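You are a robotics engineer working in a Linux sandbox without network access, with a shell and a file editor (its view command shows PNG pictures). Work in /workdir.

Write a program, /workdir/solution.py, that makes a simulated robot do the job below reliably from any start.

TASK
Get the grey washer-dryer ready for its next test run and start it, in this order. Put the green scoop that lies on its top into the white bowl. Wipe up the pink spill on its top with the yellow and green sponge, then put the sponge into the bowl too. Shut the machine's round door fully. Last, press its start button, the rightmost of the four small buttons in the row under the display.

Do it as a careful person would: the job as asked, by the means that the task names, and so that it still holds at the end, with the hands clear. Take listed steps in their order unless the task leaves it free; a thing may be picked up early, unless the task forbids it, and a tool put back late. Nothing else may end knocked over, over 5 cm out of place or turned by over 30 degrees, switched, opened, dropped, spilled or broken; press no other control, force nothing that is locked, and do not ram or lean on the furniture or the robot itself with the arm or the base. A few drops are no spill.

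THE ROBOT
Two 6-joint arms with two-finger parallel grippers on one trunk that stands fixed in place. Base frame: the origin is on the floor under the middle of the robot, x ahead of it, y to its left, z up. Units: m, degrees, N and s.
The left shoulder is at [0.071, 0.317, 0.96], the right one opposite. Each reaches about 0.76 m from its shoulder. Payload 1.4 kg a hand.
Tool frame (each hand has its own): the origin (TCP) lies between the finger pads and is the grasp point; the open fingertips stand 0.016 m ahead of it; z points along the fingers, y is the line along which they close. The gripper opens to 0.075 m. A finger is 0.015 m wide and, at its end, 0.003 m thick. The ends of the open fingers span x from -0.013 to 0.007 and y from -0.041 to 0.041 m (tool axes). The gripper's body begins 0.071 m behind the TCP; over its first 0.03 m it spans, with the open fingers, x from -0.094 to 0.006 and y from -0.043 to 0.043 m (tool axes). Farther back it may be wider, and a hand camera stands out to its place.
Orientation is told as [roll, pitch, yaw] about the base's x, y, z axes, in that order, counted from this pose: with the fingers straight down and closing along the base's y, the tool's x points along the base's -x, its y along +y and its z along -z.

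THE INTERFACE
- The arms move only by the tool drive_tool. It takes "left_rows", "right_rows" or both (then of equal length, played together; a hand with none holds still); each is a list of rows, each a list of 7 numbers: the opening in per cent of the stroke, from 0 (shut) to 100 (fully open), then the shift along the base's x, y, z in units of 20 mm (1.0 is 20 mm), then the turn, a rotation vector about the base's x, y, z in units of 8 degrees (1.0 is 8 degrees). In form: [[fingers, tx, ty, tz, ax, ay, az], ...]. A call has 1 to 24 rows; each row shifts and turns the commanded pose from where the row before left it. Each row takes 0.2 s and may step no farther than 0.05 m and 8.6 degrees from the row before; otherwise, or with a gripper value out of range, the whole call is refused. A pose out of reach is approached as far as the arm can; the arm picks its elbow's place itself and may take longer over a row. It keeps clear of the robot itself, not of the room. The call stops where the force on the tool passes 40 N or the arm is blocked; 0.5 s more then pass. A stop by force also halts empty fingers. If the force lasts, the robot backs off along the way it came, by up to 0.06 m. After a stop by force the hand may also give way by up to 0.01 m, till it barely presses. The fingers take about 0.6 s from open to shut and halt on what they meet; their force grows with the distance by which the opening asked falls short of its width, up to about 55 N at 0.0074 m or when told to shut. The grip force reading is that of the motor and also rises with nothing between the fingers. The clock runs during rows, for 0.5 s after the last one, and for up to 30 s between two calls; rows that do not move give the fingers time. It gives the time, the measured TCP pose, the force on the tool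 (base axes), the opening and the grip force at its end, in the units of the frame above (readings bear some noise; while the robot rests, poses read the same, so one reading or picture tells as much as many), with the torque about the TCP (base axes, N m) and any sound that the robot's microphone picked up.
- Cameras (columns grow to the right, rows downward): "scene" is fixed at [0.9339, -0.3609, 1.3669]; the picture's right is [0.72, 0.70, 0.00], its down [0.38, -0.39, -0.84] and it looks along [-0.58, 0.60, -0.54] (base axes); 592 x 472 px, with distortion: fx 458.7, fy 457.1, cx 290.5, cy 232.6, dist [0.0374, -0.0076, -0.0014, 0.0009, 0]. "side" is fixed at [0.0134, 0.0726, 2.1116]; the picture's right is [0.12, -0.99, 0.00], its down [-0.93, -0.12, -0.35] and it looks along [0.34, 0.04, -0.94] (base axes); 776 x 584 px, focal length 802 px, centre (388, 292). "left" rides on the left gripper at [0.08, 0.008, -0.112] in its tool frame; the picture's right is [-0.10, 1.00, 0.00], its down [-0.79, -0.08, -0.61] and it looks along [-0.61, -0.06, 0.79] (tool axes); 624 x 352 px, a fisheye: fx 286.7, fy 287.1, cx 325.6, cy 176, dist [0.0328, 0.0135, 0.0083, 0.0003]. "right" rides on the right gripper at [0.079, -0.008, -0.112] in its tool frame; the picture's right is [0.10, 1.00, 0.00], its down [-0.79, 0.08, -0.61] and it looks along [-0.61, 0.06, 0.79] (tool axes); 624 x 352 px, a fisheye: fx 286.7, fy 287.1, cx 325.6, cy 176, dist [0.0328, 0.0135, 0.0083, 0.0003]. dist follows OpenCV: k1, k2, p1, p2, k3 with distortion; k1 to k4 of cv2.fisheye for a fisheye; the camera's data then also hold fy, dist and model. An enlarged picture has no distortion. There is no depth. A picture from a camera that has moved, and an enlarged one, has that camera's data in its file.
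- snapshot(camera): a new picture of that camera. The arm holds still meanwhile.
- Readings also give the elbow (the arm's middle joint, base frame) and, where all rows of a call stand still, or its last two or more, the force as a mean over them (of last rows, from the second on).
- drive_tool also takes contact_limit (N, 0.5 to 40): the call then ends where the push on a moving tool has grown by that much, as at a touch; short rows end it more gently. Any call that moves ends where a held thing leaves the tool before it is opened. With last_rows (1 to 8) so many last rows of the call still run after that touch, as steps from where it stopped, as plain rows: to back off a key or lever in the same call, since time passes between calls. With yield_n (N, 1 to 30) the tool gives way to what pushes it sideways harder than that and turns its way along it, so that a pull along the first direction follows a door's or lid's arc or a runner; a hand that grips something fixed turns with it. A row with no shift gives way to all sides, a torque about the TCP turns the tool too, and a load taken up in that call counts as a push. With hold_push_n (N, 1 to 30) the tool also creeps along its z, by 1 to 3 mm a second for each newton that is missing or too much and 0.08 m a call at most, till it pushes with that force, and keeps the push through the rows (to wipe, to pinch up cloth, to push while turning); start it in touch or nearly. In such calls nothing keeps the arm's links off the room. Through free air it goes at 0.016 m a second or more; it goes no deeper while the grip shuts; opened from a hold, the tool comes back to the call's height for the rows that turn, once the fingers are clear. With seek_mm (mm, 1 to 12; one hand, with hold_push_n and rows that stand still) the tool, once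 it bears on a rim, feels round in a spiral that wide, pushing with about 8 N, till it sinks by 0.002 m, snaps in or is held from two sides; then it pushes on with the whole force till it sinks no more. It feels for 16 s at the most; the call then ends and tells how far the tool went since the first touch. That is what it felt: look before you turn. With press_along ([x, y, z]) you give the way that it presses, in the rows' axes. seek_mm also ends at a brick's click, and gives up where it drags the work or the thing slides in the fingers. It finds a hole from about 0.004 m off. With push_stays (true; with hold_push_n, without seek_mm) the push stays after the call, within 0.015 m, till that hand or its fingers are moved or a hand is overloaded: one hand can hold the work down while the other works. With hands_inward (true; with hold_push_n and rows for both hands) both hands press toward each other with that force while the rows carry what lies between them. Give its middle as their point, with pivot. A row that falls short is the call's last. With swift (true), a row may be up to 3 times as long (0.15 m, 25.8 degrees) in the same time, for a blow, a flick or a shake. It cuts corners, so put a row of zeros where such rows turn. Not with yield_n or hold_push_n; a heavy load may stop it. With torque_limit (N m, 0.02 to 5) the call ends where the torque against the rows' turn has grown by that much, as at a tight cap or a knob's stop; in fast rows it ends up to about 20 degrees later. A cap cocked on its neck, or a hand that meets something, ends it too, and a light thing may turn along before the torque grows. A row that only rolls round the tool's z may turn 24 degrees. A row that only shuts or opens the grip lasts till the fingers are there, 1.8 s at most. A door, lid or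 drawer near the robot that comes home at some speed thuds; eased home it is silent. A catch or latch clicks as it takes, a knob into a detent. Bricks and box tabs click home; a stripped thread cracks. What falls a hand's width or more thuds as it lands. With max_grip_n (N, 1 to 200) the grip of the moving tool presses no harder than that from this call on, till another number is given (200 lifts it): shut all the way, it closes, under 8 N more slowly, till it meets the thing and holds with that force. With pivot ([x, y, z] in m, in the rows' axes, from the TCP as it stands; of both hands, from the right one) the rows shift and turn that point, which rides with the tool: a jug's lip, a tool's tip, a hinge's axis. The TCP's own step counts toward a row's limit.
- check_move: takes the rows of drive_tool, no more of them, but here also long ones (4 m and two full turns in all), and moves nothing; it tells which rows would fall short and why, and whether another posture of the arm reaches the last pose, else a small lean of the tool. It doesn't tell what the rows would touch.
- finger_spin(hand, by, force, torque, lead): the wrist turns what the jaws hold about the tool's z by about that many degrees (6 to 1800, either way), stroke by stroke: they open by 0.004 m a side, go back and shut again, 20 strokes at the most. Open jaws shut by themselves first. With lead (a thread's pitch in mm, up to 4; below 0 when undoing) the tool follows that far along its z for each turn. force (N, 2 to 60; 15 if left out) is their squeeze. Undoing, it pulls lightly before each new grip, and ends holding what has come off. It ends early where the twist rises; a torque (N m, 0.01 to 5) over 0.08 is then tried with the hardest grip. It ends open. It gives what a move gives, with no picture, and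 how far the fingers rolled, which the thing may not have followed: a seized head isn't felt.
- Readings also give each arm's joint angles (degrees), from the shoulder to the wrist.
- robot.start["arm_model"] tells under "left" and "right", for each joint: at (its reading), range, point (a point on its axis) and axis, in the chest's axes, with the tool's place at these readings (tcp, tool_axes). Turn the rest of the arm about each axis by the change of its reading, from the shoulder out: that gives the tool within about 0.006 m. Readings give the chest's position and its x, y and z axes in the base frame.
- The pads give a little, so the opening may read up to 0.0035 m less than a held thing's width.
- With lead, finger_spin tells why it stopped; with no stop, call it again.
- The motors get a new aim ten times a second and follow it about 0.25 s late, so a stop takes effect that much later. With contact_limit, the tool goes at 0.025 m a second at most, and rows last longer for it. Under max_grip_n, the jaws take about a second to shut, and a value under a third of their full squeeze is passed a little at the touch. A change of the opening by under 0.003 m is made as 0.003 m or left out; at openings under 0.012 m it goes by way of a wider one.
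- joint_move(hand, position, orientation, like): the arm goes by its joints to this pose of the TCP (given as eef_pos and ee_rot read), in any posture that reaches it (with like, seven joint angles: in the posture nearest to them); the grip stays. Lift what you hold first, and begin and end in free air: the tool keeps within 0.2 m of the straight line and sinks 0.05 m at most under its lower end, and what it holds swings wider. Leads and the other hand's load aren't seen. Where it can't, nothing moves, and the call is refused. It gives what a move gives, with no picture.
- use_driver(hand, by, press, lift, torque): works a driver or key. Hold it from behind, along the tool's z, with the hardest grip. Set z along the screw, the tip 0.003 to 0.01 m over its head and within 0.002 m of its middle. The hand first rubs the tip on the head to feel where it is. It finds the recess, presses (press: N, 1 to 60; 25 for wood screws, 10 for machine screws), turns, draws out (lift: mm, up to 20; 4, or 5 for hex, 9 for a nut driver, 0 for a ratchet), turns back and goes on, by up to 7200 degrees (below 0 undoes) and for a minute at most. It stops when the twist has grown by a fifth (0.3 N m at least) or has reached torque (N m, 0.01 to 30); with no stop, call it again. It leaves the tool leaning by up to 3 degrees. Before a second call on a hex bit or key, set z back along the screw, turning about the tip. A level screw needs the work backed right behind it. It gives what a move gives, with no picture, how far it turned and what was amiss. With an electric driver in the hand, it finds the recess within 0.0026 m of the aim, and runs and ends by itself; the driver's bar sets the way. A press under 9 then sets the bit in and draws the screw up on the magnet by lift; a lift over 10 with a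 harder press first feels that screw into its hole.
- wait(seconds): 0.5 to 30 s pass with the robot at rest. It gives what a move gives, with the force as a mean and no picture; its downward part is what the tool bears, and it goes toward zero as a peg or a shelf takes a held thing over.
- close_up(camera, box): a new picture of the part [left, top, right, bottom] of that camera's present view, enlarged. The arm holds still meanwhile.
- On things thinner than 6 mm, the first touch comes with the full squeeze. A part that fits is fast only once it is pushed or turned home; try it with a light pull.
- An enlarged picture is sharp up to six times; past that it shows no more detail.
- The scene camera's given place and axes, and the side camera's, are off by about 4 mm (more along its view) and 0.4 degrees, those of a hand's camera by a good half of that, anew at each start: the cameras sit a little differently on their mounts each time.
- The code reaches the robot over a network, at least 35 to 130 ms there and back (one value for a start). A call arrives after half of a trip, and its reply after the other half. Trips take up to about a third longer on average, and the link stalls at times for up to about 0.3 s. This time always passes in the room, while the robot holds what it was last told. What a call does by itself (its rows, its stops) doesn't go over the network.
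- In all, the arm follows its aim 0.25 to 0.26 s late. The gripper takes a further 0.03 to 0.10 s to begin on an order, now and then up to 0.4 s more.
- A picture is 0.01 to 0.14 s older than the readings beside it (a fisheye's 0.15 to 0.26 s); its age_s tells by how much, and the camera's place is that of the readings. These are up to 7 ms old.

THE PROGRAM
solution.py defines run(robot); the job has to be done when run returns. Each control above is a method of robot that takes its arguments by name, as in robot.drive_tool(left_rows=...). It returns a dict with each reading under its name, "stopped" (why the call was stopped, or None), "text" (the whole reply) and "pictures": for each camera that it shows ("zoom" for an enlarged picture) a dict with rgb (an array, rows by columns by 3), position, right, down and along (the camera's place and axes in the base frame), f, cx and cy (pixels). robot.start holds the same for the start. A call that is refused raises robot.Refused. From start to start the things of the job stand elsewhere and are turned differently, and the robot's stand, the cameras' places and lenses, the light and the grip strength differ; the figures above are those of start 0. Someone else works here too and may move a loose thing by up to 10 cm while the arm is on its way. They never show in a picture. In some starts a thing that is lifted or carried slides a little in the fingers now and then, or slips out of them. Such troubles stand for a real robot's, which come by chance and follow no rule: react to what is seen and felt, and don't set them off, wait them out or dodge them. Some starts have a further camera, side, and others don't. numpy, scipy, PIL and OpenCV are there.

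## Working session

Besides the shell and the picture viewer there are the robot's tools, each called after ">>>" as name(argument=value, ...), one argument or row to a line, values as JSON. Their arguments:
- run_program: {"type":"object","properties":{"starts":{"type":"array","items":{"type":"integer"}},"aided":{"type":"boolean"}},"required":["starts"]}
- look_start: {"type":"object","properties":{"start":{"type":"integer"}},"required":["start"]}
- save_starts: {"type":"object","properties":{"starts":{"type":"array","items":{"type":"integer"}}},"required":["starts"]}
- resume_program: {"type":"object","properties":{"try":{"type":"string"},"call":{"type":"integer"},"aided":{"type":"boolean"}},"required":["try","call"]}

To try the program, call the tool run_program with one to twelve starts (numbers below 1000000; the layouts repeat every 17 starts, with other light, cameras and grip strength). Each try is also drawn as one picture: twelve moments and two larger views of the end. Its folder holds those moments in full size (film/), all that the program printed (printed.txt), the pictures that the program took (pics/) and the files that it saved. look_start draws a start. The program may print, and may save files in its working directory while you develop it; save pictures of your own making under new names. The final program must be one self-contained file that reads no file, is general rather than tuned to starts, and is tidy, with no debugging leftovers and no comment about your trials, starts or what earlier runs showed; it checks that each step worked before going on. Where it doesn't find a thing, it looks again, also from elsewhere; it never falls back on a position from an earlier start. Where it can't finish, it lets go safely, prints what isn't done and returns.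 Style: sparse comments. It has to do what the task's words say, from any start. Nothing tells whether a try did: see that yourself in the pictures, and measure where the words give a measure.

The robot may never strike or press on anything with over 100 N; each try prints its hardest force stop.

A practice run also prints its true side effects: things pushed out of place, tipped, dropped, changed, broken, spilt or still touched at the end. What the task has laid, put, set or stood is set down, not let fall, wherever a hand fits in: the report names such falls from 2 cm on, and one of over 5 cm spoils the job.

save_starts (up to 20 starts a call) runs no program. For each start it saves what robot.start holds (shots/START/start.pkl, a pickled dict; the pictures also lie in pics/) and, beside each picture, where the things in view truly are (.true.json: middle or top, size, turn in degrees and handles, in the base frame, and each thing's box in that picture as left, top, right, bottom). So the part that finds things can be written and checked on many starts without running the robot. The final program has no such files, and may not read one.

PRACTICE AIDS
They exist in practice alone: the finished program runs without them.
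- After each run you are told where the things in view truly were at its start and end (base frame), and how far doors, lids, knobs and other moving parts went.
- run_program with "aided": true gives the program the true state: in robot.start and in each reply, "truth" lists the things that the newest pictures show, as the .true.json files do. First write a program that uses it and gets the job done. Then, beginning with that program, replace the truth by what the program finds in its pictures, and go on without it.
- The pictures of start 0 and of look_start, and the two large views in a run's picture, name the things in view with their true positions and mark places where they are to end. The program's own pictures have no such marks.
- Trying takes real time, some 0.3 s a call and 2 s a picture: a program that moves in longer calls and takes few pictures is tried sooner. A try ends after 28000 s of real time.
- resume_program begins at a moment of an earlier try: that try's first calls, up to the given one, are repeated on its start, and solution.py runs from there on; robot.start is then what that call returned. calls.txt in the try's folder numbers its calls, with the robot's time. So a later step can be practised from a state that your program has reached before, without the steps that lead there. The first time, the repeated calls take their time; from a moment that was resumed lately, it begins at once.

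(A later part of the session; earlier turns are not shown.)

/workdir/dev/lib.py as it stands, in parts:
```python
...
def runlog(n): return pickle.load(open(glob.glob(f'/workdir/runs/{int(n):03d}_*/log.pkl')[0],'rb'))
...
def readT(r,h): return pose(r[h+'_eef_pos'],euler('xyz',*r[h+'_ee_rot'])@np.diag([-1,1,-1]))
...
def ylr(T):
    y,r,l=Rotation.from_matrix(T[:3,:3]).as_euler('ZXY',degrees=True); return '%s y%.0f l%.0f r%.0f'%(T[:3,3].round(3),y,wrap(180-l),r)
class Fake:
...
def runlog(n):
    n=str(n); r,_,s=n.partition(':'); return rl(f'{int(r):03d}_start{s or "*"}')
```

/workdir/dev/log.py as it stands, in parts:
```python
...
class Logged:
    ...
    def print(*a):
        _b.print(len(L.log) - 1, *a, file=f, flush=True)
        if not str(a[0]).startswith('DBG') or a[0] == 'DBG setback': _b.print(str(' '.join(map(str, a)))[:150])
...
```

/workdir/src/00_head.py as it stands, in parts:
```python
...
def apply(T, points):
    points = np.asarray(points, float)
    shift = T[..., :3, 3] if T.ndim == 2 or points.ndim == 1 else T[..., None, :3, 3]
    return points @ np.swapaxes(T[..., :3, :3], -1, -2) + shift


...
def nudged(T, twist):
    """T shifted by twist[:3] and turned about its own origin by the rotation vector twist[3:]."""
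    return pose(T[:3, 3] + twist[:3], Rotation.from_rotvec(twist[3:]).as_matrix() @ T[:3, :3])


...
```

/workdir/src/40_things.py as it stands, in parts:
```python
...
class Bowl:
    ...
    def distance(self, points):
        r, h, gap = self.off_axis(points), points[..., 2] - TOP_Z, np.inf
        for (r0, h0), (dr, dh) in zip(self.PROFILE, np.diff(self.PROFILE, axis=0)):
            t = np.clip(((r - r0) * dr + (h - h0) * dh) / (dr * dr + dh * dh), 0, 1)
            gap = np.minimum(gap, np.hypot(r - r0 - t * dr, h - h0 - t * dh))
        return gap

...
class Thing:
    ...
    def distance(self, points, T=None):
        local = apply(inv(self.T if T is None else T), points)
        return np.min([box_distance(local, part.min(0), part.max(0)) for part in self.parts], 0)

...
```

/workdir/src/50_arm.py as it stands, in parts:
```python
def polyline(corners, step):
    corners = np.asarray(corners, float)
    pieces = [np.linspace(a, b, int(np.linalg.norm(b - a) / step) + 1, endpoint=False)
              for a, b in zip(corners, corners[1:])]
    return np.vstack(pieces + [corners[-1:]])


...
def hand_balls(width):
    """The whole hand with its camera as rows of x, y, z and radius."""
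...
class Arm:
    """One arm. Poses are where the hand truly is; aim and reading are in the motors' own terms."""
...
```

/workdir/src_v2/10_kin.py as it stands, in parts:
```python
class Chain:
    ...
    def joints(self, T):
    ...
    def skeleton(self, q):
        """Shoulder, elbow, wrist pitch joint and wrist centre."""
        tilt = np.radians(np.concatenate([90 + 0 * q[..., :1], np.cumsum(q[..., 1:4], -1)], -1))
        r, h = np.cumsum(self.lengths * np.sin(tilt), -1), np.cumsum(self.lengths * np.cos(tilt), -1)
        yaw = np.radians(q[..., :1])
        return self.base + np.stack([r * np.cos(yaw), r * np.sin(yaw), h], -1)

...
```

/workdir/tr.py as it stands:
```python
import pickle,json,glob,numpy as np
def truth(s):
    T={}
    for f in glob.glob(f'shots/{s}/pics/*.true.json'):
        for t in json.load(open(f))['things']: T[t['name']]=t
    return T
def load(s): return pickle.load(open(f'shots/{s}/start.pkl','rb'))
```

```bash
cd /workdir; cat src/70_top.py
```

```text
class Scene:
    """The machine, the things on it and the fixed cameras that watch them."""

    def __init__(self, robot):
        self.robot = robot
        self.arms = {side: Arm(robot, side) for side in ("left", "right")}
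        names = [name for name in ("scene", "side") if name in robot.start["pictures"]]
        self.fixed = {name: View(robot.start["pictures"][name]) for name in names}
        self.machine = find_machine(list(self.fixed.values())) or self.search()
        for view in self.fixed.values():
            view.T = nudged(view.T, self.machine.align(view, view.T, spread_of(0.006, 0.5), 15)[0])

    def search(self):
        """Look for the machine again, with the hands raised and their cameras as well."""
        for height in (0.06, 0.12):
            for arm in self.arms.values():
                arm.move([pose(arm.home[:3, 3] + height * UP, tool_axes(0, 25))])
            views = [snapshot(self.robot, name) for name in [*self.fixed, *self.arms]]
            for some in (views[:len(self.fixed)], *zip(views)):
                machine = find_machine(some)
                if machine:
                    return machine
        raise Failed("the washer-dryer is not to be found")

    def enlarged(self, points):
        """Fresh pictures of the points from the fixed cameras, with the arms masked."""
        views = []
        for name, whole in self.fixed.items():
            pixels = whole.project(points)
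            low, high = np.clip([pixels.min(0) - 5, pixels.max(0) + 5], 0, whole.size)
            if (high - low).min() < 20:
                continue
            view = View(self.robot.close_up(camera=name, box=[int(x) for x in (*low, *high)])["pictures"]["zoom"])
            view.T = whole.T
            view.hidden = hull_mask(view, [part for arm in self.arms.values() for part in arm.body_parts()], 2)
            views.append(view)
        return views

    def top_views(self):
        return self.enlarged(apply(self.machine.T, TOP_SIZE * lattice([-0.5, 0.5], [0, 1], [0, 0.17])))


class TopWork:
    """The left arm's part: the scoop, the spill and the sponge."""

    def __init__(self, scene):
        self.scene, self.arm, self.machine = scene, scene.arms["left"], scene.machine
        self.scoop, self.sponge = make_scoop(), make_sponge()
        self.bowl, self.bowl_in_view = Bowl(Bowl.UNSEEN), False
        self.view = self.arm.locate(View(scene.robot.start["pictures"]["left"]), self.machine.align)
        self.views, self.stowed = [], []
        self.outline_in_hand = None
        self.cells = self.machine.grid(0.002)
        self.spill, self.dirt, self.rounds = None, None, 0

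    def loose(self):
        return [thing for thing in (self.scoop, self.sponge) if thing not in self.stowed]

    def planner(self, width=None):
        return Planner(self.arm, self.machine, self.bowl, self.loose(), width)

    def glance(self):
        self.view = self.arm.look(self.machine.align)

    def observe(self):
        """New pictures from all cameras, and the bowl's place in them."""
        self.glance()
        self.views = self.scene.top_views() + [self.view]
        bowl = find_bowl([view for view in self.views if view.T[2, 3] > TOP_Z + Bowl.HEIGHT + 0.08], self.machine)
        self.bowl, self.bowl_in_view = bowl or self.bowl, bowl is not None
        print('DBG bowl', self.bowl.foot.round(4), self.bowl_in_view, 'off', self.arm.offset(self.arm.reading).round(4))

    def check_bowl(self, plan):
        self.observe()
        if self.bowl.off_axis(plan.bowl.foot) > 0.012:
            raise Failed("the bowl is not where it was")

    def beside_bowl(self, view):
        view = copy.copy(view)
        view.hidden = view.hidden | self.bowl.outline(view) & (np.linalg.norm(chroma(view.rgb), axis=-1) < 0.3)
        return view

    def look_at(self, points, tried):
        """Look at the points, or with none at the whole top, from a place unlike those tried."""
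        plan = self.planner()
        target = (points, 0.22) if len(points) else (self.machine.grid(0.1).reshape(-1, 3), 0.35)
        tried.append(plan.viewpoint(self.view, *target, tried))
        self.arm.move(plan.route(tried[-1]))
        self.observe()

    def spot_bowl(self):
        tried = []
        self.observe()
        while not self.bowl_in_view:
            if len(tried) == 3:
                raise Failed("the bowl is not to be found")
            self.look_at([], tried)

    def sighting(self, thing, view):
        return thing.find(self.beside_bowl(view), self.machine)

    def spot(self, thing):
        """Find the thing with the hand's camera, guided by the fixed ones."""
        tried = []
        for attempt in range(4):
            for each in self.loose():
                match, T = max((self.sighting(each, view) for view in self.views), key=lambda fit: fit[0])
                each.T = T if match > 0.2 else None
            self.look_at([] if thing.T is None else apply(T, thing.points[::5]), tried)
            match, T = self.sighting(thing, self.view)
            print('DBG spot', thing.name, round(match, 2), T is not None and T[:3].round(3).tolist())
            if match > 0.8 - 0.07 * attempt:
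                thing.T = T
                return
        raise Failed(f"the {thing.name} is not to be found")

    def track(self, thing):
        self.glance()
        view = self.beside_bowl(self.view)
        match, T = thing.fit(view, thing.outline(view, self.machine, thing.T), [thing.T], Thing.LYING)
        print('DBG track', thing.name, round(match, 2), twist_between(thing.T, T).round(4))
        if match < 0.65 or apart(T, thing.T, 0.012, 12) > 1:
            raise Failed(f"the {thing.name} is not where it was")
        thing.T = T

    def reach_for(self, thing):
        """Bring the open fingers round the thing, watching it on the way; returns the grip."""
        arm = self.arm
        if arm.width < STROKE - 0.002:
            arm.grip(STROKE)
        plan = self.planner()
        goal, grip = plan.grasp(thing)
        way = inv(thing.T) @ np.array(plan.ascent(goal, 0.05))
        arm.move(plan.route(thing.T @ way[-1]))
        self.check_bowl(plan)
        for level in (3, 1, 0):
            self.track(thing)
            arm.move([thing.T @ way[level]], pace=0.008, rest=1)
            arm.settle(thing.T @ way[level])
        print('DBG at', twist_between(thing.T @ way[0], arm.T).round(4), arm.force)
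        if apart(arm.T, thing.T @ way[0], 0.008, 10) > 1:
            raise Failed(f"the fingers did not get round the {thing.name}")
        return grip

    def pick(self, thing):
        arm, grip = self.arm, self.reach_for(thing)
        arm.grip(0, max_grip_n=thing.squeeze)
        axis, point, jaws = thing.T[:3, :3] @ grip.axis, apply(thing.T, grip.point), arm.T[:3, 1]
        turn = wrap(np.degrees(np.arctan2(jaws[1], jaws[0]) - np.arctan2(axis[1], axis[0])), 180)
        centred = point + jaws * ((arm.T[:3, 3] - point) @ jaws)
        arm.in_hand = inv(arm.T) @ pose(centred, euler("z", turn)) @ pose(-point) @ thing.T
        self.glance()
        arm.held, self.outline_in_hand = thing, thing.outline(self.view, self.machine, arm.T @ arm.in_hand)
        arm.move(self.planner().ascent(arm.T, 0.04)[1:], pace=0.012)
        self.check_hold()

    def feel_hold(self):
        """Update whether and how the held thing sits in the fingers."""
        arm, thing = self.arm, self.arm.held
        arm.held = None
        self.glance()
        T = arm.T @ arm.in_hand
        outline = thing.outline(self.view, self.machine, T)
        print('DBG hold', arm.width, round(overlap(outline, self.outline_in_hand), 2))
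        if overlap(outline, self.outline_in_hand) < 0.8:
            swung = arm.T @ pose(axes=euler("y", np.arange(-50, 51, 25))) @ arm.in_hand
            match, T = thing.fit(self.view, outline, swung, Thing.HELD)
            print('DBG refit', round(match, 2), twist_between(arm.T @ arm.in_hand, T).round(4))
            if match > 0.7 and thing.distance(arm.T[:3, 3], T) < 0.012:
                arm.in_hand, self.outline_in_hand = inv(arm.T) @ T, outline
            elif arm.width < 0.004:
                thing.T = None
                return
        arm.held = thing

    def check_hold(self):
        name = self.arm.held.name
        self.feel_hold()
        if not self.arm.held:
            raise Failed(f"the {name} slipped out of the fingers")

    def recover(self):
        """After a setback: see what the hand still holds, raise it and look round."""
        if self.arm.held:
            self.arm.grip(0)
            self.feel_hold()
        self.arm.move(self.planner().ascent(self.arm.T)[1:], pace=0.015)
        self.observe()

    def in_bowl(self, thing):
        """Whether the last pictures show the thing through the bowl's opening, and hardly any of it outside."""
        inside = outside = 0
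        for view in self.views:
            mask = thing.pixels(self.beside_bowl(view), self.machine)
            opening = self.bowl.outline(view, rim_only=True) & (view.T[2, 3] > TOP_Z + Bowl.HEIGHT + 0.02)
            whole = ndimage.binary_propagation(mask & opening, mask=mask)
            scale = (np.linalg.norm(self.bowl.foot - view.T[:3, 3]) / view.focal[0]) ** 2
            inside = max(inside, scale * (whole & opening).sum())
            outside = max(outside, scale * (whole & ~opening).sum())
        print('DBG in bowl', thing.name, round(inside * 1e4, 1), round(outside * 1e4, 1))
        return inside > 3e-4 and outside < 0.3 * inside

    def look_into_bowl(self, thing):
        if not self.in_bowl(thing):
            self.look_at(self.bowl.foot + ring(0.04, 0.03, 8), [])
        return self.in_bowl(thing)

    def carry_to_bowl(self, opening):
        """Bring the held thing over the bowl; returns the plan, made from there, and its way up from the bottom."""
        arm, floor = self.arm, TOP_Z + 0.028 * len(self.stowed)
        arm.move(self.planner().ascent(arm.T)[1:], pace=0.015)
        for _ in range(2):
            self.check_hold()
            self.spot_bowl()
            plan = self.planner(opening)
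            way = plan.ascent(plan.placing(floor))
            arm.move(plan.route(way[-1]))
        return plan, way

    def set_down(self):
        arm, thing = self.arm, self.arm.held
        opening = min(arm.width + thing.release, STROKE)
        plan, way = self.carry_to_bowl(opening)
        down = way[:0:-1]
        arm.move(down[:4], pace=0.012)
        self.check_hold()
        if abs(apply(arm.in_hand, thing.points) - plan.load).max() > 0.008:
            raise Failed(f"the {thing.name} slid in the fingers")
        self.check_bowl(plan)
        arm.move(down[4:], pace=0.012)
        arm.slide(way[0])
        print('DBG placed', twist_between(way[0], arm.T).round(4), arm.force, (arm.T @ arm.in_hand)[:3, 3].round(4))
        if apart(arm.T, way[0], 0.015, 15) > 1:
            raise Failed(f"the {thing.name} did not go down into the bowl")
        arm.grip(opening)
        arm.held = thing.T = None
        arm.move(way[1:], pace=0.012)
        self.observe()

    def put_away(self, thing):
        if not self.arm.held:
            self.spot_bowl()
            for step in (self.spot, self.pick):
                if not self.in_bowl(thing):
                    step(thing)
        if self.arm.held:
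            self.set_down()
        if not self.look_into_bowl(thing):
            raise Failed(f"the {thing.name} is not in the bowl")
        self.stowed.append(thing)

    def survey(self, suspect):
        """Look until the suspect cells and the edge of all that is pink have been seen; returns pink and unseen."""
        seen, pink, tried = np.zeros_like(suspect), np.zeros_like(suspect), []
        for _ in range(4):
            points = self.cells[suspect]
            self.look_at(points[::len(points) // 50 + 1], tried)
            for view in self.views:
                shown, stained = find_spill(self.beside_bowl(view), self.machine)
                seen, pink = seen | shown, pink | stained
                print('DBG spill', (suspect & ~shown).sum(), stained.sum())
            wanted = suspect | ndimage.binary_dilation(pink, iterations=2)
            suspect = wanted & ~seen
            if wanted.any() and suspect.sum() < 8:
                break
        return pink, suspect

    def wipe(self):
        arm = self.arm
        if self.spill is None:
            guess = np.any([find_spill(self.beside_bowl(view), self.machine)[1] for view in self.views], 0)
            pink, unseen = self.survey(guess)
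            if not pink.any():
                raise Failed("the spill is not to be found")
            self.spill = self.dirt = pink | unseen
        if not arm.held:
            self.spot(self.sponge)
            self.pick(self.sponge)
        self.observe()
        plan, press = self.planner(), min(0.006 + 0.003 * self.rounds, 0.018)
        for lane in plan.strokes(self.sponge.T, self.cells[self.dirt]):
            above, pressed = shifted(lane[0], 0.02 * UP), shifted(lane, -press * UP)
            arm.move(plan.route(above))
            arm.move(pressed[:1], pace=0.006)
            print('DBG down', twist_between(lane[0], arm.T).round(4), arm.force)
            arm.move([*pressed, *pressed[::-1]], pace=0.02)
            print('DBG end', twist_between(lane[0], arm.T).round(4), arm.force, arm.width)
            arm.move([above])
        self.check_hold()
        pink, unseen = self.survey(self.spill)
        self.spill, self.dirt, self.rounds = self.spill | pink, pink | unseen, self.rounds + 1
        if pink.any() or (unseen.any() and self.rounds < 3):
            raise Failed("some of the spill is left")

    def withdraw(self):
        """Lay whatever the hand still holds back where it lay, and get out of the way."""
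        arm, thing = self.arm, self.arm.held
        if thing:
            arm.move(self.planner().route(thing.T @ inv(arm.in_hand)), pace=0.012)
            arm.grip(STROKE)
            arm.held = None
        plan = self.planner()
        arm.move(plan.route(plan.ascent(arm.home)[-1]))
```

```bash
cd /workdir; cat src/80_front.py src/90_run.py; cat dev/log.py; cat dev/ex5.py dev/m1.py
```

```text
class Door:
    """The round door; its own frame is at its middle, with x away from the hinge and y into the machine."""

    HINGE, RADIUS, RING, FACE = (-0.202, -0.0125, -0.3), 0.2, 0.169, -0.022

    def __init__(self, machine):
        self.machine = machine

    def frame(self, angle):
        return self.machine.T @ pose(self.HINGE, euler("z", -angle)) @ pose([self.RADIUS, 0, 0])

    def distance(self, points, angle):
        local = apply(inv(self.frame(angle)), points)
        round_part = np.stack([np.hypot(local[..., 0], local[..., 2]), local[..., 1]], -1)
        return np.minimum(box_distance(round_part, [-1, self.FACE], [self.RADIUS, 0.07]),
                          box_distance(local, [0.18, -0.03, -0.075], [0.235, 0, 0.075]))

    def evidence(self, views, angles):
        """For each angle, how much of the dark ring's outline the pictures show there."""
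        spokes = ring(1.0, 0.0, 60)[:, [0, 2, 1]]
        frames, total = self.frame(angles), 0
        middle = apply(frames, self.RING * spokes + [0, -0.007, 0])
        radial, axial = spokes @ frames[:, :3, :3].swapaxes(1, 2), frames[:, None, :3, 1]
        for view in views:
            sight = apply(inv(self.machine.T), middle + np.linspace(0, 0.6, 40)[:, None, None, None] * (view.T[:3, 3] - middle))
            clear = box_distance(sight, [-0.31, 0, -1], [0.31, TOP_SIZE, 0.01]).min(0) > 0
            across = unit(np.cross(np.cross(radial, axial), middle - view.T[:3, 3]))
            half = np.hypot(0.028 * (across * radial).sum(-1), 0.016 * (across * axial).sum(-1))[..., None]
            for sign in (1, -1):
                inner, outer = (view.project(middle + sign * across * (half + d)) for d in (-0.007, 0.007))
                step = np.maximum(np.log((view.at(outer)[..., 0] + 8) / (view.at(inner)[..., 0] + 8)) - 0.1, 0)
                total = total + (step / (step + 0.2) * clear * view.shows(inner) * view.shows(outer)).sum(1)
        return total


class Panel:
    """The row of four buttons under the lit display."""

    PITCH, MIDDLE = 0.034, (-0.003, -0.0025, -0.068)

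    def __init__(self, machine):
        self.machine = machine
        self.buttons = apply(machine.T, self.MIDDLE + lattice(self.PITCH * np.arange(-1.5, 2), [0], [0]))
        self.seen = None

    def flat(self, view, xs, zs):
        points = self.machine.point(xs, self.MIDDLE[1], zs[:, None])
        pixels = view.project(points)
        return view.at(pixels), view.shows(pixels)

    def find_row(self, view):
        """The four buttons' pixels from left to right, or None."""
        step = 0.0005
        xs, zs = np.arange(-0.16, 0.16, step), np.arange(-0.15, 0.01, step)
        colour, shown = self.flat(view, xs, zs)
        grey = cv2.GaussianBlur(np.log(colour.mean(-1) + 8), (0, 0), 1.0)
        yellow = chroma(colour)[..., 1]
        digits = shown & (yellow > 0.35) & (grey - ndimage.minimum_filter(grey, 15) > 0.8)
        raised = grey - ndimage.grey_opening(ndimage.grey_closing(grey, 5), (1, 75))
        for level in (0.25, 0.18, 0.33):
            mask = ndimage.binary_opening(shown & (raised > level) & (yellow < 0.25), np.ones((7, 21)))
            labels, keys = ndimage.label(mask)[0], []
            for label, (rows, columns) in enumerate(ndimage.find_objects(labels), 1):
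                if 0.016 < step * (columns.stop - columns.start) < 0.033 and step * (rows.stop - rows.start) < 0.017:
                    keys.append([xs[0], zs[0]] + step * np.argwhere(labels == label).mean(0)[::-1])
            for row in map(np.array, itertools.combinations(sorted(keys, key=lambda key: key[0])[:14], 4)):
                gaps = np.diff(row, axis=0)
                above = (abs(xs - row[:, 0].mean()) < 0.045) & (abs(zs - row[:, 1].mean() - 0.023) < 0.012)[:, None]
                if (abs(gaps - gaps.mean(0)).max() < 0.003 and np.linalg.norm(gaps.mean(0) - [self.PITCH, 0]) < 0.008
                        and (digits & above).sum() > 100):
                    return view.project(self.machine.point(row[:, 0], self.MIDDLE[1], row[:, 1]))
        return None

    def lamp_lit(self, view):
        """Whether the lamp at the start button's right shines."""
        near = np.arange(-0.0035, 0.0036, 0.0005)
        green = self.flat(view, self.MIDDLE[0] + 1.5 * self.PITCH + 0.0175 + near, self.MIDDLE[2] + 2 * near)[0][..., 1]
        print('DBG lamp', round(green.max() / np.median(green), 1))
        return green.max() > 1.9 * np.median(green)

    def counting(self, views):
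        """Whether the display's figures change between pictures taken from one place."""
        xs, zs = self.MIDDLE[0] + np.arange(-0.042, 0.042, 0.0005), self.MIDDLE[2] + np.arange(0.012, 0.036, 0.0005)
        glow = np.array([cv2.GaussianBlur(self.flat(view, xs, zs)[0][..., 1], (0, 0), 1.5) for view in views])
        glow /= np.percentile(glow, 97, axis=(1, 2), keepdims=True)
        print('DBG counting', np.ptp(glow, axis=0).max().round(2), (np.ptp(glow, axis=0) > 0.3).sum())
        return (np.ptp(glow, axis=0) > 0.3).sum() > 40

    def align(self, view, pivot, spread, reach):
        self.seen = self.find_row(view)
        if self.seen is None:
            return np.zeros(6), np.zeros((6, 6)), 0
        root, mount = np.linalg.cholesky(spread), inv(pivot) @ view.T

        def residuals(x):
            return np.r_[(view.project(self.buttons, nudged(pivot, root @ x) @ mount) - self.seen).ravel() / 0.4, x]

        result = least_squares(residuals, np.zeros(6))
        slope = result.jac[:8] @ inv(root)
        return root @ result.x, slope.T @ slope, 100


class FrontWork:
    """The right arm's part: the door and the start button."""

    def __init__(self, scene):
        self.scene, self.arm, self.machine = scene, scene.arms["right"], scene.machine
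        self.door, self.panel = Door(self.machine), Panel(self.machine)
        self.inward = self.machine.T[:3, 1]
        self.heading = np.degrees(np.arctan2(self.inward[1], self.inward[0]))
        self.angle, self.margin = 0, 0
        self.hand, self.firmness = hand_balls(0), 6

    def room(self, options, angle, fingertips=False):
        """Clearance of the arm and the hand from the machine and the robot's stand."""
        balls = self.hand[(self.hand[:, 2] < -0.025) | fingertips]
        joints = self.arm.chain.skeleton(self.arm.chain.joints(options))
        links = np.concatenate([np.linspace(joints[:, i], joints[:, i + 1], n, axis=1) for i, n in ((1, 9), (2, 3))], 1)
        points = np.concatenate([apply(options, balls[:, :3]), links], 1)
        gaps = [self.door.distance(points, angle),
                box_distance(apply(inv(self.machine.T), points), [-0.3, -0.01, -1], [1.2, TOP_SIZE, 0]),
                box_distance(points, [-0.1, -0.44, 0.79], [0.16, 0.44, 0.87]),
                np.linalg.norm(points[..., :2], axis=-1) - 0.09]
        return (np.min(gaps, 0) - np.r_[balls[:, 3], [0.04] * 12]).min(1)

    def trouble(self, options, angle):
        return self.arm.strain(options) + (short_of(self.room(options, angle), 0.02) / 0.003) ** 2

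    def route(self, start, goal, depth=3):
        """Poses that lead to goal, with the more room the farther they lie from its ends."""
        way = self.arm.straight(start, goal)
        room, steps = self.room(way, self.angle, True), np.arange(len(way))
        wanted = np.minimum(np.minimum(room[0] + 0.002 * steps, room[-1] + 0.002 * steps[::-1]), 0.04)
        if depth == 0 or (room - wanted).min() > -0.006:
            return [goal]
        tight = way[(room - wanted).argmin()]

        def cost(options):
            lack = short_of(self.room(options, self.angle, True), 0.045)
            return apart(options, tight, 0.03, 15) + self.arm.strain(options) + (lack / 0.004) ** 2

        via = refine(cost, tight, 0.025, 8)[0]
        return self.route(start, via, depth - 1) + self.route(via, goal, depth - 1)

    def travel(self, goal):
        self.arm.move(self.route(self.arm.T, goal))

    def pointing(self, point, lean):
        return pose(point, tool_axes(self.heading, lean)) @ pose(-FINGERTIP)

    def door_angle(self):
        """The widest angle at which the pictures may show the door."""
        angles = np.arange(0.0, 100)
        reach = apply(self.door.frame(angles[::20]), lattice([-0.22, 0.25], [0], [-0.22, 0.22])).reshape(-1, 3)
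        for shift in ([0, 0, 0], [0, 0.07, 0.04], [0, 0.14, 0.07]):
            self.travel(shifted(self.arm.home, shift))
            evidence = self.door.evidence(self.scene.enlarged(reach) + [self.arm.look(self.machine.align)], angles)
            peaks = (evidence == ndimage.maximum_filter1d(evidence, 15)) & (evidence > max(0.75 * evidence.max(), 25))
            print('DBG door', angles[peaks], evidence[peaks].round(1))
            if peaks.any():
                return angles[peaks].max()
        raise Failed("the door is not to be found")

    def swing(self, angles):
        """Poses that keep the fingertips on the door's ring, near its free edge, through the angles."""
        spot = euler("y", -42) @ [Door.RING - 0.005, Door.FACE, 0]
        T, way = self.pointing(apply(self.door.frame(0), spot), 75), []
        for angle in angles[::-1]:
            point, last = apply(self.door.frame(angle), spot), T

            def touching(options):
                return pose(point, options[..., :3, :3]) @ pose(-FINGERTIP)

            def cost(options):
                return apart(options, last, 1, 8) + self.trouble(touching(options), angle)

            T = touching(refine(cost, last, 0, 6)[0])
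            way.append(T)
        return way[::-1]

    def push_home(self):
        """Creep inward until the door resists, or a little beyond the latch's click."""
        arm, reach = self.arm, 0.06
        idle = np.clip(-arm.force @ self.inward, 0, 8)
        while reach > 0 and -arm.force @ self.inward < idle + (6 if arm.clicks else 18):
            arm.drive([shifted(arm.aim, 0.004 * self.inward)])
            print('DBG push', apply(inv(self.machine.T) @ arm.T, FINGERTIP).round(4), (arm.force @ self.machine.T[:3, :3]).round(1))
            reach = min(reach - 0.004, 0.018) if arm.clicks else reach - 0.004

    def recover(self):
        wish = shifted(self.arm.T, -0.04 * self.inward)

        def cost(options):
            return apart(options, wish, 0.005, 8) + self.trouble(options, 0)

        self.arm.move([refine(cost, wish, 0.004, 4)[0]], pace=0.01)

    def shut_door(self):
        arm = self.arm
        arm.grip(0, max_grip_n=15)
        self.margin += 11
        self.angle = self.door_angle()
        way = self.swing(np.arange(min(self.angle + self.margin, 50), 2.5, -3))
        self.travel(way[0])
        arm.move(way, pace=0.01)
        self.push_home()
        self.recover()
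        if not arm.clicks and self.door_angle() > 1:
            raise Failed("the door did not latch")
        self.angle = 0

    def at_button(self, T, right, gap, up):
        """Poses turned like T, with the fingertips that far from the start button."""
        point = self.panel.buttons[3] + self.machine.T[:3, :3] @ [right, -gap, up]
        return pose(point, T[..., :3, :3]) @ pose(-FINGERTIP)

    def look_at_panel(self, T, right, gap, heights):
        for height in heights:
            place = self.at_button(T, right, gap, height)
            self.travel(place)
            self.arm.settle(place, 0.003)
            view = self.arm.look(self.panel.align)
            print('DBG panel', self.panel.seen is not None, apply(inv(self.machine.T) @ self.arm.T, FINGERTIP).round(4), self.arm.offset(self.arm.reading).round(4))
            if self.panel.seen is not None:
                return view
        raise Failed("the row of buttons is not to be seen")

    def running(self, T):
        """A running machine counts down with its lamp lit; a paused one blinks, and its display stands still."""
        place, views = self.look_at_panel(T, 0.012, 0.035, (0.018, 0.026)).T, []
        for _ in range(3):
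            self.scene.robot.wait(seconds=1.2)
            views.append(snapshot(self.scene.robot, "right"))
            views[-1].T = place
        return self.panel.counting(views) and all(map(self.panel.lamp_lit, views))

    def press_start(self):
        arm, square = self.arm, self.pointing(self.panel.buttons[3], 82)

        def cost(options):
            near, far = self.at_button(options, 0, 0, 0), self.at_button(options, 0, 0.05, 0.025)
            return apart(options, square, 1, 10) + self.trouble(near, 0) + self.trouble(far, 0)

        T = refine(cost, square, 0, 6)[0]
        self.look_at_panel(T, 0.012, 0.05, (0.025, 0.04, 0.01, 0.055))
        if self.running(T):
            return
        self.look_at_panel(T, 0, 0.03, (0.016, 0.024))
        self.look_at_panel(T, 0, 0.018, (0.014, 0.02))
        arm.move([self.at_button(T, 0, 0.01, -0.002)], pace=0.005)
        arm.settle(self.at_button(T, 0, 0.01, -0.002), 0.0015)
        self.firmness += 4
        print('DBG tap from', apply(inv(self.machine.T) @ arm.T, FINGERTIP).round(4), (arm.force @ self.machine.T[:3, :3]).round(1))
        arm.tap(self.inward, 0.036, self.firmness)
        print('DBG tap to', apply(inv(self.machine.T) @ arm.T, FINGERTIP).round(4))
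        if not self.running(T):
            raise Failed("the machine did not start")

    def withdraw(self):
        self.recover()
        self.travel(self.arm.home)


def persist(work, step, times, setbacks):
    for left in reversed(range(times)):
        try:
            if left < times - 1:
                work.recover()
            return step()
        except setbacks as setback:
            print('DBG setback', setback)
            if not left:
                raise


def run(robot):
    setbacks = (Failed, robot.Refused)
    to_do = ["scoop into the bowl", "wipe up the spill", "sponge into the bowl", "shut the door", "press start"]
    work = None
    try:
        scene = Scene(robot)
        top, front = TopWork(scene), FrontWork(scene)
        steps = [(top, lambda: top.put_away(top.scoop), 7), (top, top.wipe, 9), (top, lambda: top.put_away(top.sponge), 6),
                 (front, front.shut_door, 3), (front, front.press_start, 3)]
        for worker, step, times in steps:
            if work not in (None, worker):
                persist(work, work.withdraw, 3, setbacks)
            work = worker
            persist(work, step, times, setbacks)
            to_do.pop(0)
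    except setbacks as reason:
        print(f"Not done: {', '.join(to_do)} ({reason}).")
    try:
        if work:
            persist(work, work.withdraw, 3, setbacks)
    except setbacks as reason:
        print(f"The hand is not clear ({reason}).")

import pickle as _pk, sys as _sys, io as _io, builtins as _b
class Logged:
    def __init__(s, r):
        s.r = r; s.start = r.start; s.Refused = r.Refused; s.log = [('start', {}, r.start)]
        if NOSIDE: s.start = dict(r.start, pictures={k: v for k, v in r.start['pictures'].items() if k != 'side'})
    def __getattr__(s, n):
        f = getattr(s.r, n)
        def g(**k):
            o = f(**k); s.log.append((n, k, o))
            x = {a: o[a] for a in o if o[a] and not a.startswith(('left_', 'right_', 'chest', 'time', 'text', 'pictures', 'taken', 'truth', 'stops so', 'stopped in')) and 'allow' not in a and 'times' not in a}
            if x: print('DBG !!', x)
            return o
        return g
_run = run
def run(robot):
    global print
    L = Logged(robot); f = open('dbg.txt', 'w'); np.set_printoptions(suppress=True, linewidth=200)
    def print(*a):
        _b.print(len(L.log) - 1, *a, file=f, flush=True)
        if not str(a[0]).startswith('DBG') or a[0] == 'DBG setback': _b.print(str(' '.join(map(str, a)))[:150])
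    try: _run(L)
    finally: _pk.dump(L.log, open('log.pkl', 'wb'))

# practice harness: emulated troubles
import random as _rnd
_real_run = run
class Trouble:
    def __init__(s, r, plan):
        s.r, s.start, s.Refused, s.plan, s.top, s.n = r, r.start, r.Refused, plan, None, {}
    def __getattr__(s, n): return getattr(s.r, n)
    def drive_tool(s, **k):
        held = s.top and s.top.arm.held
        rows = k.get('left_rows')
        if held and rows and rows[0][0] == 0 and np.abs(np.array(rows)[:, 1:]).sum() > 0:
            before = s.n.get(held.name, 0); s.n[held.name] = before + len(rows); at = s.plan.get(held.name, -1)
            if before <= at < before + len(rows):
                o = s.r.drive_tool(left_rows=rows[:at - before + 1])
                s.r.drive_tool(left_rows=[[min(100, 100 * (o['left_width'] + held.release) / STROKE)] + [0] * 6] * 3)
                o = s.r.drive_tool(left_rows=[[0] * 7] * 2)
                print('DBG setback', '(emulated drop of', held.name, 'at', o['left_eef_pos'], ')')
                return dict(o, stopped='the held thing left the tool')
        return s.r.drive_tool(**k)
def rearrange(robot, which, rnd):
    top = TopWork(Scene(robot)); arm, M = top.arm, top.machine; top.spot_bowl()
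    if which == 'bowl':
        d = M.T[:3, :3] @ rnd.choice(BOWLMOVES)
        a = top.bowl.foot - arm.chain.base; yaw = np.degrees(np.arctan2(a[1], a[0])); A = tool_axes(yaw, np.arange(20, 50, 2))
        G = pose(top.bowl.foot + 0.085 * A[0, :, 1] + 0.085 * UP, A)
        G = G[np.min([arm.slack(shifted(G, x)) for x in (0 * d, d, 0.07 * UP, d + 0.08 * UP)], 0).argmax()]
        arm.move(top.planner().route(shifted(G, 0.07 * UP))); top.glance(); arm.move([G], pace=0.01); arm.settle(G); arm.grip(0, max_grip_n=20)
        arm.move([shifted(G, d)], pace=0.006); arm.grip(0.05); arm.move([shifted(G, d + 0.08 * UP)], pace=0.01); arm.grip(STROKE); top.observe()
    else:
        t = getattr(top, which); top.spot(t); top.pick(t); top.observe()
        for _ in range(300):
            a = rnd.uniform(0, 7); d = rnd.uniform(0.06, 0.1) * np.array([np.cos(a), np.sin(a), 0]); X = nudged(t.T, np.r_[d, 0, 0, rnd.uniform(-.8, .8)]); P = apply(X, t.points); G = X @ inv(arm.in_hand)
            if M.inset(P).min() > 0.02 and top.bowl.off_axis(P).min() > 0.105 and arm.slack(G) > 8 and top.planner(0.075).room(G, top=False) > 0.01: break
        arm.move(top.planner().route(shifted(G, -0.003 * UP)), pace=0.012); arm.grip(STROKE); arm.held = t.T = None
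    top.withdraw(); arm.move([arm.home])
    print('DBG setback', '(rearranged', which, (d @ M.T[:3, :3]).round(2), ')')
    o = robot.wait(seconds=1)
    return dict(robot.start, **{k: v for k, v in o.items() if k.startswith(('left_', 'right_'))}, pictures={c: robot.snapshot(camera=c)['pictures'][c] for c in robot.start['pictures']})
def run(robot):
    rnd = _rnd.Random(int(robot.start['pictures']['scene']['rgb'].sum()) + SEED)
    plan = MODE(rnd)
    T = Trouble(robot, plan)
    if plan.get('move'): T.start = rearrange(robot, plan['move'], rnd)
    init = TopWork.__init__
    def hooked(self, scene): init(self, scene); T.top = self
    TopWork.__init__ = hooked
    if plan.get('mislead'):
        spot, done = TopWork.spot, []
        def misled(self, thing):
            spot(self, thing)
            if thing.name == plan['mislead'] and not done:
                done.append(1); thing.T = shifted(thing.T, [rnd.uniform(-.05, 0), rnd.uniform(.02, .05), 0])
        TopWork.spot = misled
    if not plan.get('front'):
        FrontWork.shut_door = FrontWork.press_start = FrontWork.withdraw = lambda self: None
    _real_run(T)
SEED = 2
BOWLMOVES = [[-0.08, -0.04, 0], [-0.075, -0.01, 0], [-0.05, -0.07, 0], [-0.07, 0.03, 0]]
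def MODE(r): return dict(move='bowl')
```

```bash
cd /workdir; cat dev/tl.py dev/lib.py; ls runs | tail -20; python3 dev/tl.py 15:22 24 36 1
```

```text
from lib import *
import re
r,s=sys.argv[1].split(':'); d=f'runs/{int(r):03d}_start{s}'; a,b=int(sys.argv[2]),int(sys.argv[3]); L=runlog(sys.argv[1]); D={}
for l in open(d+'/dbg.txt'):
    p=l.split(None,2)
    if p[0].isdigit() and not re.match('support|in bowl|spill|!!',p[2]): D.setdefault(int(p[0]),[]).append(re.sub(' +',' ',re.sub(r'0.852 \] True.*','',p[2].strip()))[:int(os.environ.get('W',48))])
last=None; out=[]
for i,(n,k,o) in enumerate(L):
    if a<=i<=b:
        if n=='drive_tool' and len(sys.argv)>4 and len(list(k.values())[0])>2: h='left' if 'left_rows' in k else 'right'; out.append(re.sub(' +',' ',f'{i} {ylr(readT(o,h))} F{np.round(o[h+"_contact_force"]).astype(int)}'))
        for x in D.get(i,[]):
            if x.startswith('bowl'):
                v=np.array([float(t) for t in x[6:].split()[:2]])
                if last is not None and np.linalg.norm(v-last)<0.004: continue
                last=v
            out.append(f'{i} {x}')
print(' | '.join(out))
import sys,glob,os,pickle; sys.path[:0]=['/workdir']
from tr import *; from mont import mont
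for _f in sorted(glob.glob('/workdir/src/*.py')): exec(compile(open(_f).read(),_f,'exec'))
np.set_printoptions(precision=4,suppress=True,linewidth=200)
SHOTS=[s for s in sorted(map(int,os.listdir('/workdir/shots'))) if os.path.exists(f'/workdir/shots/{s}/start.pkl')]
def runlog(n): return pickle.load(open(glob.glob(f'/workdir/runs/{int(n):03d}_*/log.pkl')[0],'rb'))
def true_machine(T):
    o=np.array(T['grey washer-dryer door']['pivot']); o[2]=TOP_Z
    return Machine(pose(o,euler('z',-45))@pose([0.202,0.0125,0]))
def outline(M):
    t=np.linspace(0,TOP_SIZE,40);h=TOP_SIZE/2
    return np.vstack([M.point(t-h,0,0),M.point(t-h,TOP_SIZE,0),M.point(-h,t,0),M.point(h,t,0)])
def dots(im,px,c,r=1):
    for p in np.reshape(px,(-1,2)):
        if np.all(np.abs(p)<5000): cv2.circle(im,(int(round(p[0])),int(round(p[1]))),r,c,-1)
def readT(r,h): return pose(r[h+'_eef_pos'],euler('xyz',*r[h+'_ee_rot'])@np.diag([-1,1,-1]))
def tw(t): return '%s %s'%((t[:3]*1000).round(1),np.degrees(t[3:]).round(1))
def ylr(T):
    y,r,l=Rotation.from_matrix(T[:3,:3]).as_euler('ZXY',degrees=True); return '%s y%.0f l%.0f r%.0f'%(T[:3,3].round(3),y,wrap(180-l),r)
class Fake:
    def __init__(s,st): s.start=st
def rl(d): return pickle.load(open(glob.glob(f'/workdir/runs/{d}/log.pkl')[0],'rb'))
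def runlog(n):
    n=str(n); r,_,s=n.partition(':'); return rl(f'{int(r):03d}_start{s or "*"}')
011_start29
011_start32
011_start46
012_start19
012_start20
012_start21
012_start27
012_start34
013_start19
013_start20
013_start27
014_start19
014_start20
014_start21
014_start22
014_start27
014_start34
015_start22
015_start27
015_start34
26 bowl [0.4822 0.3639  | 27 [0.314 0.52 0.998] y27 l8 r-2 F[3 4 2] | 30 spot scoop 0.92 [[0.64, 0.768, 0.0, 0.575], [-0. | 31 [0.583 0.503 0.967] y-36 l47 r4 F[-2 -2 1] | 32 [0.583 0.504 0.93 ] y-38 l46 r2 F[-4 -3 0] | 34 bowl [0.5312 0.3215  | 34 setback the bowl is not where it was | 35 [0.579 0.501 1.004] y-32 l49 r4 F[ 1 1 -1]
```

```bash
cd /workdir; cat runs/015_start22/dbg.txt | cut -c1-200 | head -60; ls runs/015_start22 runs/015_start22/film; ls runs/015_start22/pics | head -50
```

```text
2 DBG support 0.69
2 DBG bowl [0.5571 0.3315 0.852 ] True off [ 0.0003 -0.0035  0.0021  0.002   0.0124 -0.0423]
18 DBG support 0.67
18 DBG bowl [0.4822 0.3644 0.852 ] True off [-0.0009 -0.0027  0.0008  0.0256  0.0053 -0.0233]
20 DBG setback (rearranged bowl [-0.08 -0.04  0.  ] )
26 DBG support 0.7
26 DBG bowl [0.4822 0.3639 0.852 ] True off [ 0.     -0.0041  0.0023  0.0016  0.0132 -0.0421]
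26 DBG in bowl scoop 0.0 0.0
30 DBG support 0.64
30 DBG bowl [0.4827 0.3634 0.852 ] True off [-0.0022 -0.0057  0.001   0.0104  0.008  -0.034 ]
30 DBG spot scoop 0.92 [[0.64, 0.768, 0.0, 0.575], [-0.768, 0.64, 0.0, 0.508], [0.0, 0.0, 1.0, 0.865]]
30 DBG in bowl scoop 0.0 0.0
34 DBG support 0.7
34 DBG bowl [0.5312 0.3215 0.852 ] True off [-0.0001 -0.0049 -0.0019  0.0301 -0.0065 -0.0198]
34 DBG setback the bowl is not where it was
37 DBG support 0.69
37 DBG bowl [0.5314 0.3212 0.852 ] True off [-0.0002 -0.0047 -0.0017  0.0308 -0.0034 -0.017 ]
39 DBG support 0.69
39 DBG bowl [0.5314 0.3212 0.852 ] True off [-0.0002 -0.0045 -0.0016  0.0304 -0.0032 -0.0169]
39 DBG in bowl scoop 0.0 0.0
42 DBG support 0.66
42 DBG bowl [0.5312 0.3215 0.852 ] True off [-0.0013 -0.0063 -0.0002  0.0038  0.0106 -0.0372]
42 DBG spot scoop 0.92 [[-0.788, 0.616, 0.0, 0.536], [-0.616, -0.788, 0.0, 0.512], [0.0, 0.0, 1.0, 0.865]]
42 DBG in bowl scoop 0.0 0.0
46 DBG support 0.69
46 DBG bowl [0.5312 0.3215 0.852 ] True off [-0.0014 -0.0053 -0.0002  0.0189  0.0118 -0.027 ]
47 DBG track scoop 0.33 [ 0.0472 -0.0178  0.0029  0.      0.     -1.1265]
47 DBG setback the scoop is not where it was
50 DBG support 0.6
50 DBG bowl [0.5317 0.321  0.852 ] True off [-0.0017 -0.0063  0.0005  0.0191  0.0109 -0.0286]
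52 DBG support 0.6
52 DBG bowl [0.5317 0.321  0.852 ] True off [-0.0016 -0.0067  0.0005  0.0196  0.0109 -0.0281]
52 DBG in bowl scoop 0.0 0.0
55 DBG support 0.57
55 DBG bowl [0.5317 0.321  0.852 ] True off [-0.0019 -0.0081  0.0013  0.0061  0.0073 -0.0363]
55 DBG spot scoop 0.83 [[0.726, -0.688, -0.0, 0.615], [-0.688, -0.726, -0.0, 0.512], [0.0, 0.0, -1.0, 0.866]]
55 DBG in bowl scoop 0.0 0.0
59 DBG support 0.7
59 DBG bowl [0.5312 0.3215 0.852 ] True off [ 0.0005 -0.0053 -0.0027  0.0303 -0.0035 -0.0197]
60 DBG track scoop 0.79 [-0.0359 -0.0039  0.0088  0.     -0.     -0.0276]
60 DBG setback the scoop is not where it was
63 DBG support 0.69
63 DBG bowl [0.5314 0.3212 0.852 ] True off [ 0.0011 -0.0045 -0.0026  0.0305  0.0005 -0.0121]
65 DBG support 0.69
65 DBG bowl [0.5314 0.3212 0.852 ] True off [ 0.0012 -0.0045 -0.0026  0.0303  0.0005 -0.0116]
65 DBG in bowl scoop 0.0 0.0
68 DBG support 0.66
68 DBG bowl [0.5317 0.3215 0.852 ] True off [-0.0012 -0.007   0.      0.0061  0.01   -0.0371]
68 DBG spot scoop 0.92 [[0.705, 0.709, 0.0, 0.574], [-0.709, 0.705, 0.0, 0.509], [0.0, 0.0, 1.0, 0.865]]
68 DBG in bowl scoop 0.0 0.0
72 DBG support 0.7
72 DBG bowl [0.5312 0.3215 0.852 ] True off [ 0.0009 -0.0042 -0.0016  0.0273 -0.0038 -0.0244]
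73 DBG track scoop 0.95 [ 0.0005  0.0034  0.0029  0.      0.     -0.0017]
75 DBG track scoop 0.95 [-0.0013  0.0013  0.0003  0.      0.      0.0017]
81 DBG track scoop 0.96 [ 0.0006  0.0005 -0.0017  0.      0.     -0.0018]
81 DBG setback the left arm cannot reach far enough
84 DBG support 0.69
84 DBG bowl [0.5312 0.3215 0.852 ] True off [ 0.0012 -0.0054 -0.002   0.0273 -0.0024 -0.0234]
86 DBG support 0.69
86 DBG bowl [0.5312 0.3215 0.852 ] True off [ 0.0011 -0.0055 -0.0018  0.0274 -0.0022 -0.0233]
runs/015_start22:
calls.txt
dbg.txt
film
film.png
log.pkl
pics
printed.txt
solution.py

runs/015_start22/film:
00_0s.png
01_22s.png
02_43s.png
03_63s.png
04_80s.png
05_102s.png
06_122s.png
07_154s.png
08_191s.png
09_227s.png
10_272s.png
11_312s.png
000_left.json
000_left.png
000_right.json
000_right.png
000_scene.json
000_scene.png
000_side.json
000_side.png
001_left.json
001_left.png
002_zoom.json
002_zoom.png
006_left.json
006_left.png
022_left.json
022_left.png
023_zoom.json
023_zoom.png
028_scene.json
028_scene.png
029_right.json
029_right.png
030_left.json
030_left.png
031_left.json
031_left.png
032_zoom.json
032_zoom.png
036_left.json
036_left.png
037_zoom.json
037_zoom.png
041_left.json
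041_left.png
042_zoom.json
042_zoom.png
044_left.json
044_left.png
045_zoom.json
045_zoom.png
046_left.json
046_left.png
048_zoom.json
048_zoom.png
051_left.json
051_left.png
052_zoom.json
052_zoom.png
056_left.json
056_left.png
```

```bash
cd /workdir; cat > dev/trace.py <<'E'
from lib import *
L=runlog(sys.argv[1]); a,b=int(sys.argv[2]),int(sys.argv[3]); bowl=Bowl([float(sys.argv[4]),float(sys.argv[5])])
arm=Arm(Fake(L[0][2]),'left'); aim=readT(L[0][2],'left')
for i,(n,k,o) in enumerate(L):
    if n=='drive_tool' and 'left_rows' in k:
        out=[]
        for r in k['left_rows']:
            aim=nudged(aim,np.array(r[1:])*Arm.ROW)
            B=hand_balls(o['left_width']); P=apply(aim,B[:,:3]); d=bowl.distance(P)-B[:,3]
            J=arm.chain.skeleton(arm.chain.joints(aim)); dj=bowl.distance(polyline(J,0.01)).min()
            out.append('%d/%d'%(d.min()*1000,dj*1000))
        if o['stopped'] or 'out of reach' in o['text']: aim=readT(o,'left')
        if a<=i<=b: print(i,'t%.1f'%o['time'],ylr(readT(o,'left')),np.round(o['left_contact_force']),' '.join(out), o['stopped'] or '', o.get('heard') or '')
E
python3 dev/trace.py 15:22 26 35 0.482 0.364; python3 dev/tl.py 15:34 80 115; python3 dev/trace.py 15:34 88 110 0.576 0.308; cat runs/015_start34/printed.txt | cut -c1-200 | tail -20
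```

```text
27 t55.2 [0.314 0.52  0.998] y27 l8 r-2 [3. 4. 2.] 195/299 195/303 196/309 198/314 200/320 203/322 207/323 211/323 214/324 218/325 209/324 201/323 193/322 185/318 178/310 170/303 164/296 157/289 149/282 138/276 126/269 115/263 103/257 103/257  
28 t56.0 [0.314 0.52  0.998] y27 l8 r-2 [1. 2. 0.] 103/257  
31 t62.5 [0.583 0.503 0.967] y-36 l47 r4 [-2. -2.  1.] 107/265 99/263 91/261 84/258 78/256 72/254 67/251 63/249 58/247 55/244 52/242 50/239 49/237 49/234 49/231 49/228 50/226 52/223 55/220 58/217 51/208 46/199 42/190 38/181  
32 t64.1 [0.583 0.504 0.93 ] y-38 l46 r2 [-4. -3. -0.] 34/173 33/165 32/157 32/157 32/157  
35 t67.3 [0.579 0.501 1.004] y-32 l49 r4 [ 1.  1. -1.] 33/163 34/169 36/177 39/185 43/193 47/202 52/212 59/221 59/221 59/221  
82 track sponge 0.96 [ 0.0007 -0.0013 -0.0005 0. 0. | 84 at [-0.0007 -0.0001 -0.0003 0.0021 -0.0015 -0.00 | 88 hold 0.0416 0.87 | 90 bowl [0.5768 0.3074  | 93 down [ 0.0001 -0.0003 -0.0001 -0.0029 -0.007 -0. | 96 end [ 0.0087 0.003 -0.0019 0.0087 -0.0363 -0.001 | 100 down [ 0.0013 0.0003 -0.0004 0.0078 -0.0029 0.00 | 103 end [ 0.0099 0.004 -0.0018 0.0118 -0.0346 -0.005 | 105 hold 0.0416 0.85 | 109 bowl [0.6506 0.3248  | 111 hold 0.0416 0.86 | 115 hold 0.0416 0.85
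91 t153.1 [0.432 0.282 1.054] y-48 l31 r1 [-6. -1. -5.] 108/236 115/243 122/250 129/258 132/266 134/274 137/282 138/287 140/291 144/301 150/310 156/320 163/330 150/322 139/314 129/307 119/302 112/296 106/292 100/289 96/286 94/284 93/283 93/282  
92 t157.3 [0.432 0.282 0.903] y-48 l31 r2 [0. 0. 3.] 87/277 82/271 77/265 72/260 67/254 62/249 53/237 45/227 37/216 32/205 29/194 27/184 23/174 20/164 18/154 15/145 15/145 15/145  
93 t160.0 [0.432 0.283 0.879] y-48 l31 r2 [-1.  0.  2.] 13/142 11/139 10/137 9/135 7/132 6/130 5/128 4/126 4/126 4/126  
94 t165.5 [0.538 0.388 0.88 ] y-47 l31 r2 [-6. -4.  0.] 4/126 0/122 1/118 0/115 -4/112 -1/109 -5/107 -3/104 -1/102 -2/101 -2/99 -2/98 -1/97 -2/97 -4/96 -4/96 -2/96 -3/96 -4/96 -5/96 -5/97 -4/97 -3/97 -3/98  
95 t171.0 [0.486 0.333 0.878] y-47 l32 r4 [5. 3. 2.] -2/98 -2/99 -2/99 -3/100 -3/100 -2/99 -2/99 -2/98 -3/98 -3/97 -4/97 -5/97 -5/96 -4/96 -3/96 -2/96 -4/96 -4/96 -2/97 -1/97 -2/98 -2/99 -2/101 -1/102  
96 t173.6 [0.441 0.286 0.878] y-47 l32 r4 [3. 2. 2.] -3/104 -5/107 -1/109 -4/112 0/115 1/118 0/122 4/126 4/126 4/126  
97 t175.1 [0.428 0.285 0.891] y-47 l30 r1 [ 0.  1. -2.] 9/135 15/145 15/145 15/145  
98 t180.7 [0.404 0.31  1.022] y-47 l30 r1 [5. 0. 3.] 19/149 21/159 24/168 28/178 31/189 34/199 37/210 42/221 50/231 59/242 63/248 67/254 72/259 77/265 82/270 87/276 93/281 100/287 107/293 102/288 98/282 93/277 88/272 84/266  
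99 t184.0 [0.404 0.311 0.903] y-47 l30 r2 [ 1. -0.  1.] 80/261 72/251 65/240 60/230 57/220 54/210 51/201 48/191 45/182 42/174 35/166 35/166 35/166  
100 t186.7 [0.406 0.311 0.879] y-47 l31 r2 [-1.  1.  3.] 33/163 32/161 30/159 28/157 27/155 25/153 23/151 22/150 22/150 22/150  
101 t192.2 [0.513 0.418 0.879] y-47 l31 r2 [-6. -3. -0.] 22/150 17/146 12/142 9/139 4/136 1/133 2/131 0/128 2/126 2/124 2/123 2/122 2/121 1/120 0/119 2/119 0/119 1/119 2/120 1/120 0/120 0/121 0/121 0/121  
102 t197.7 [0.448 0.35  0.878] y-47 l31 r4 [-1.  0.  2.] 1/122 1/123 0/123 0/123 1/123 1/122 0/121 0/121 0/121 0/120 1/120 2/120 1/119 0/119 2/119 0/119 1/120 2/121 2/122 2/123 2/124 2/126 0/128 2/131  
103 t200.0 [0.414 0.315 0.878] y-47 l32 r4 [3. 2. 2.] 1/133 4/136 8/139 12/142 17/146 22/150 22/150 22/150  
104 t201.4 [0.401 0.312 0.893] y-48 l30 r1 [-0.  1. -2.] 28/157 35/166 35/166 35/166  
106 t207.3 [0.449 0.41  1.054] y-26 l28 r20 [-1. -0. -2.] 40/171 46/179 49/188 52/197 55/207 59/216 62/226 66/236 71/247 78/257 82/262 87/268 91/273 96/278 100/284 105/289 104/290 105/292 109/293 110/295 108/293 107/291 106/288 106/286  
107 t209.0 [0.454 0.436 1.057] y-18 l29 r27 [4. 1. 2.] 108/284 110/282 112/280 112/280 112/280  
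110 t210.9 [0.454 0.436 1.057] y-18 l29 r27 [3. 1. 1.] 112/280 112/280  
DBG setback (rearranged bowl [-0.08 -0.01  0.  ] )
```

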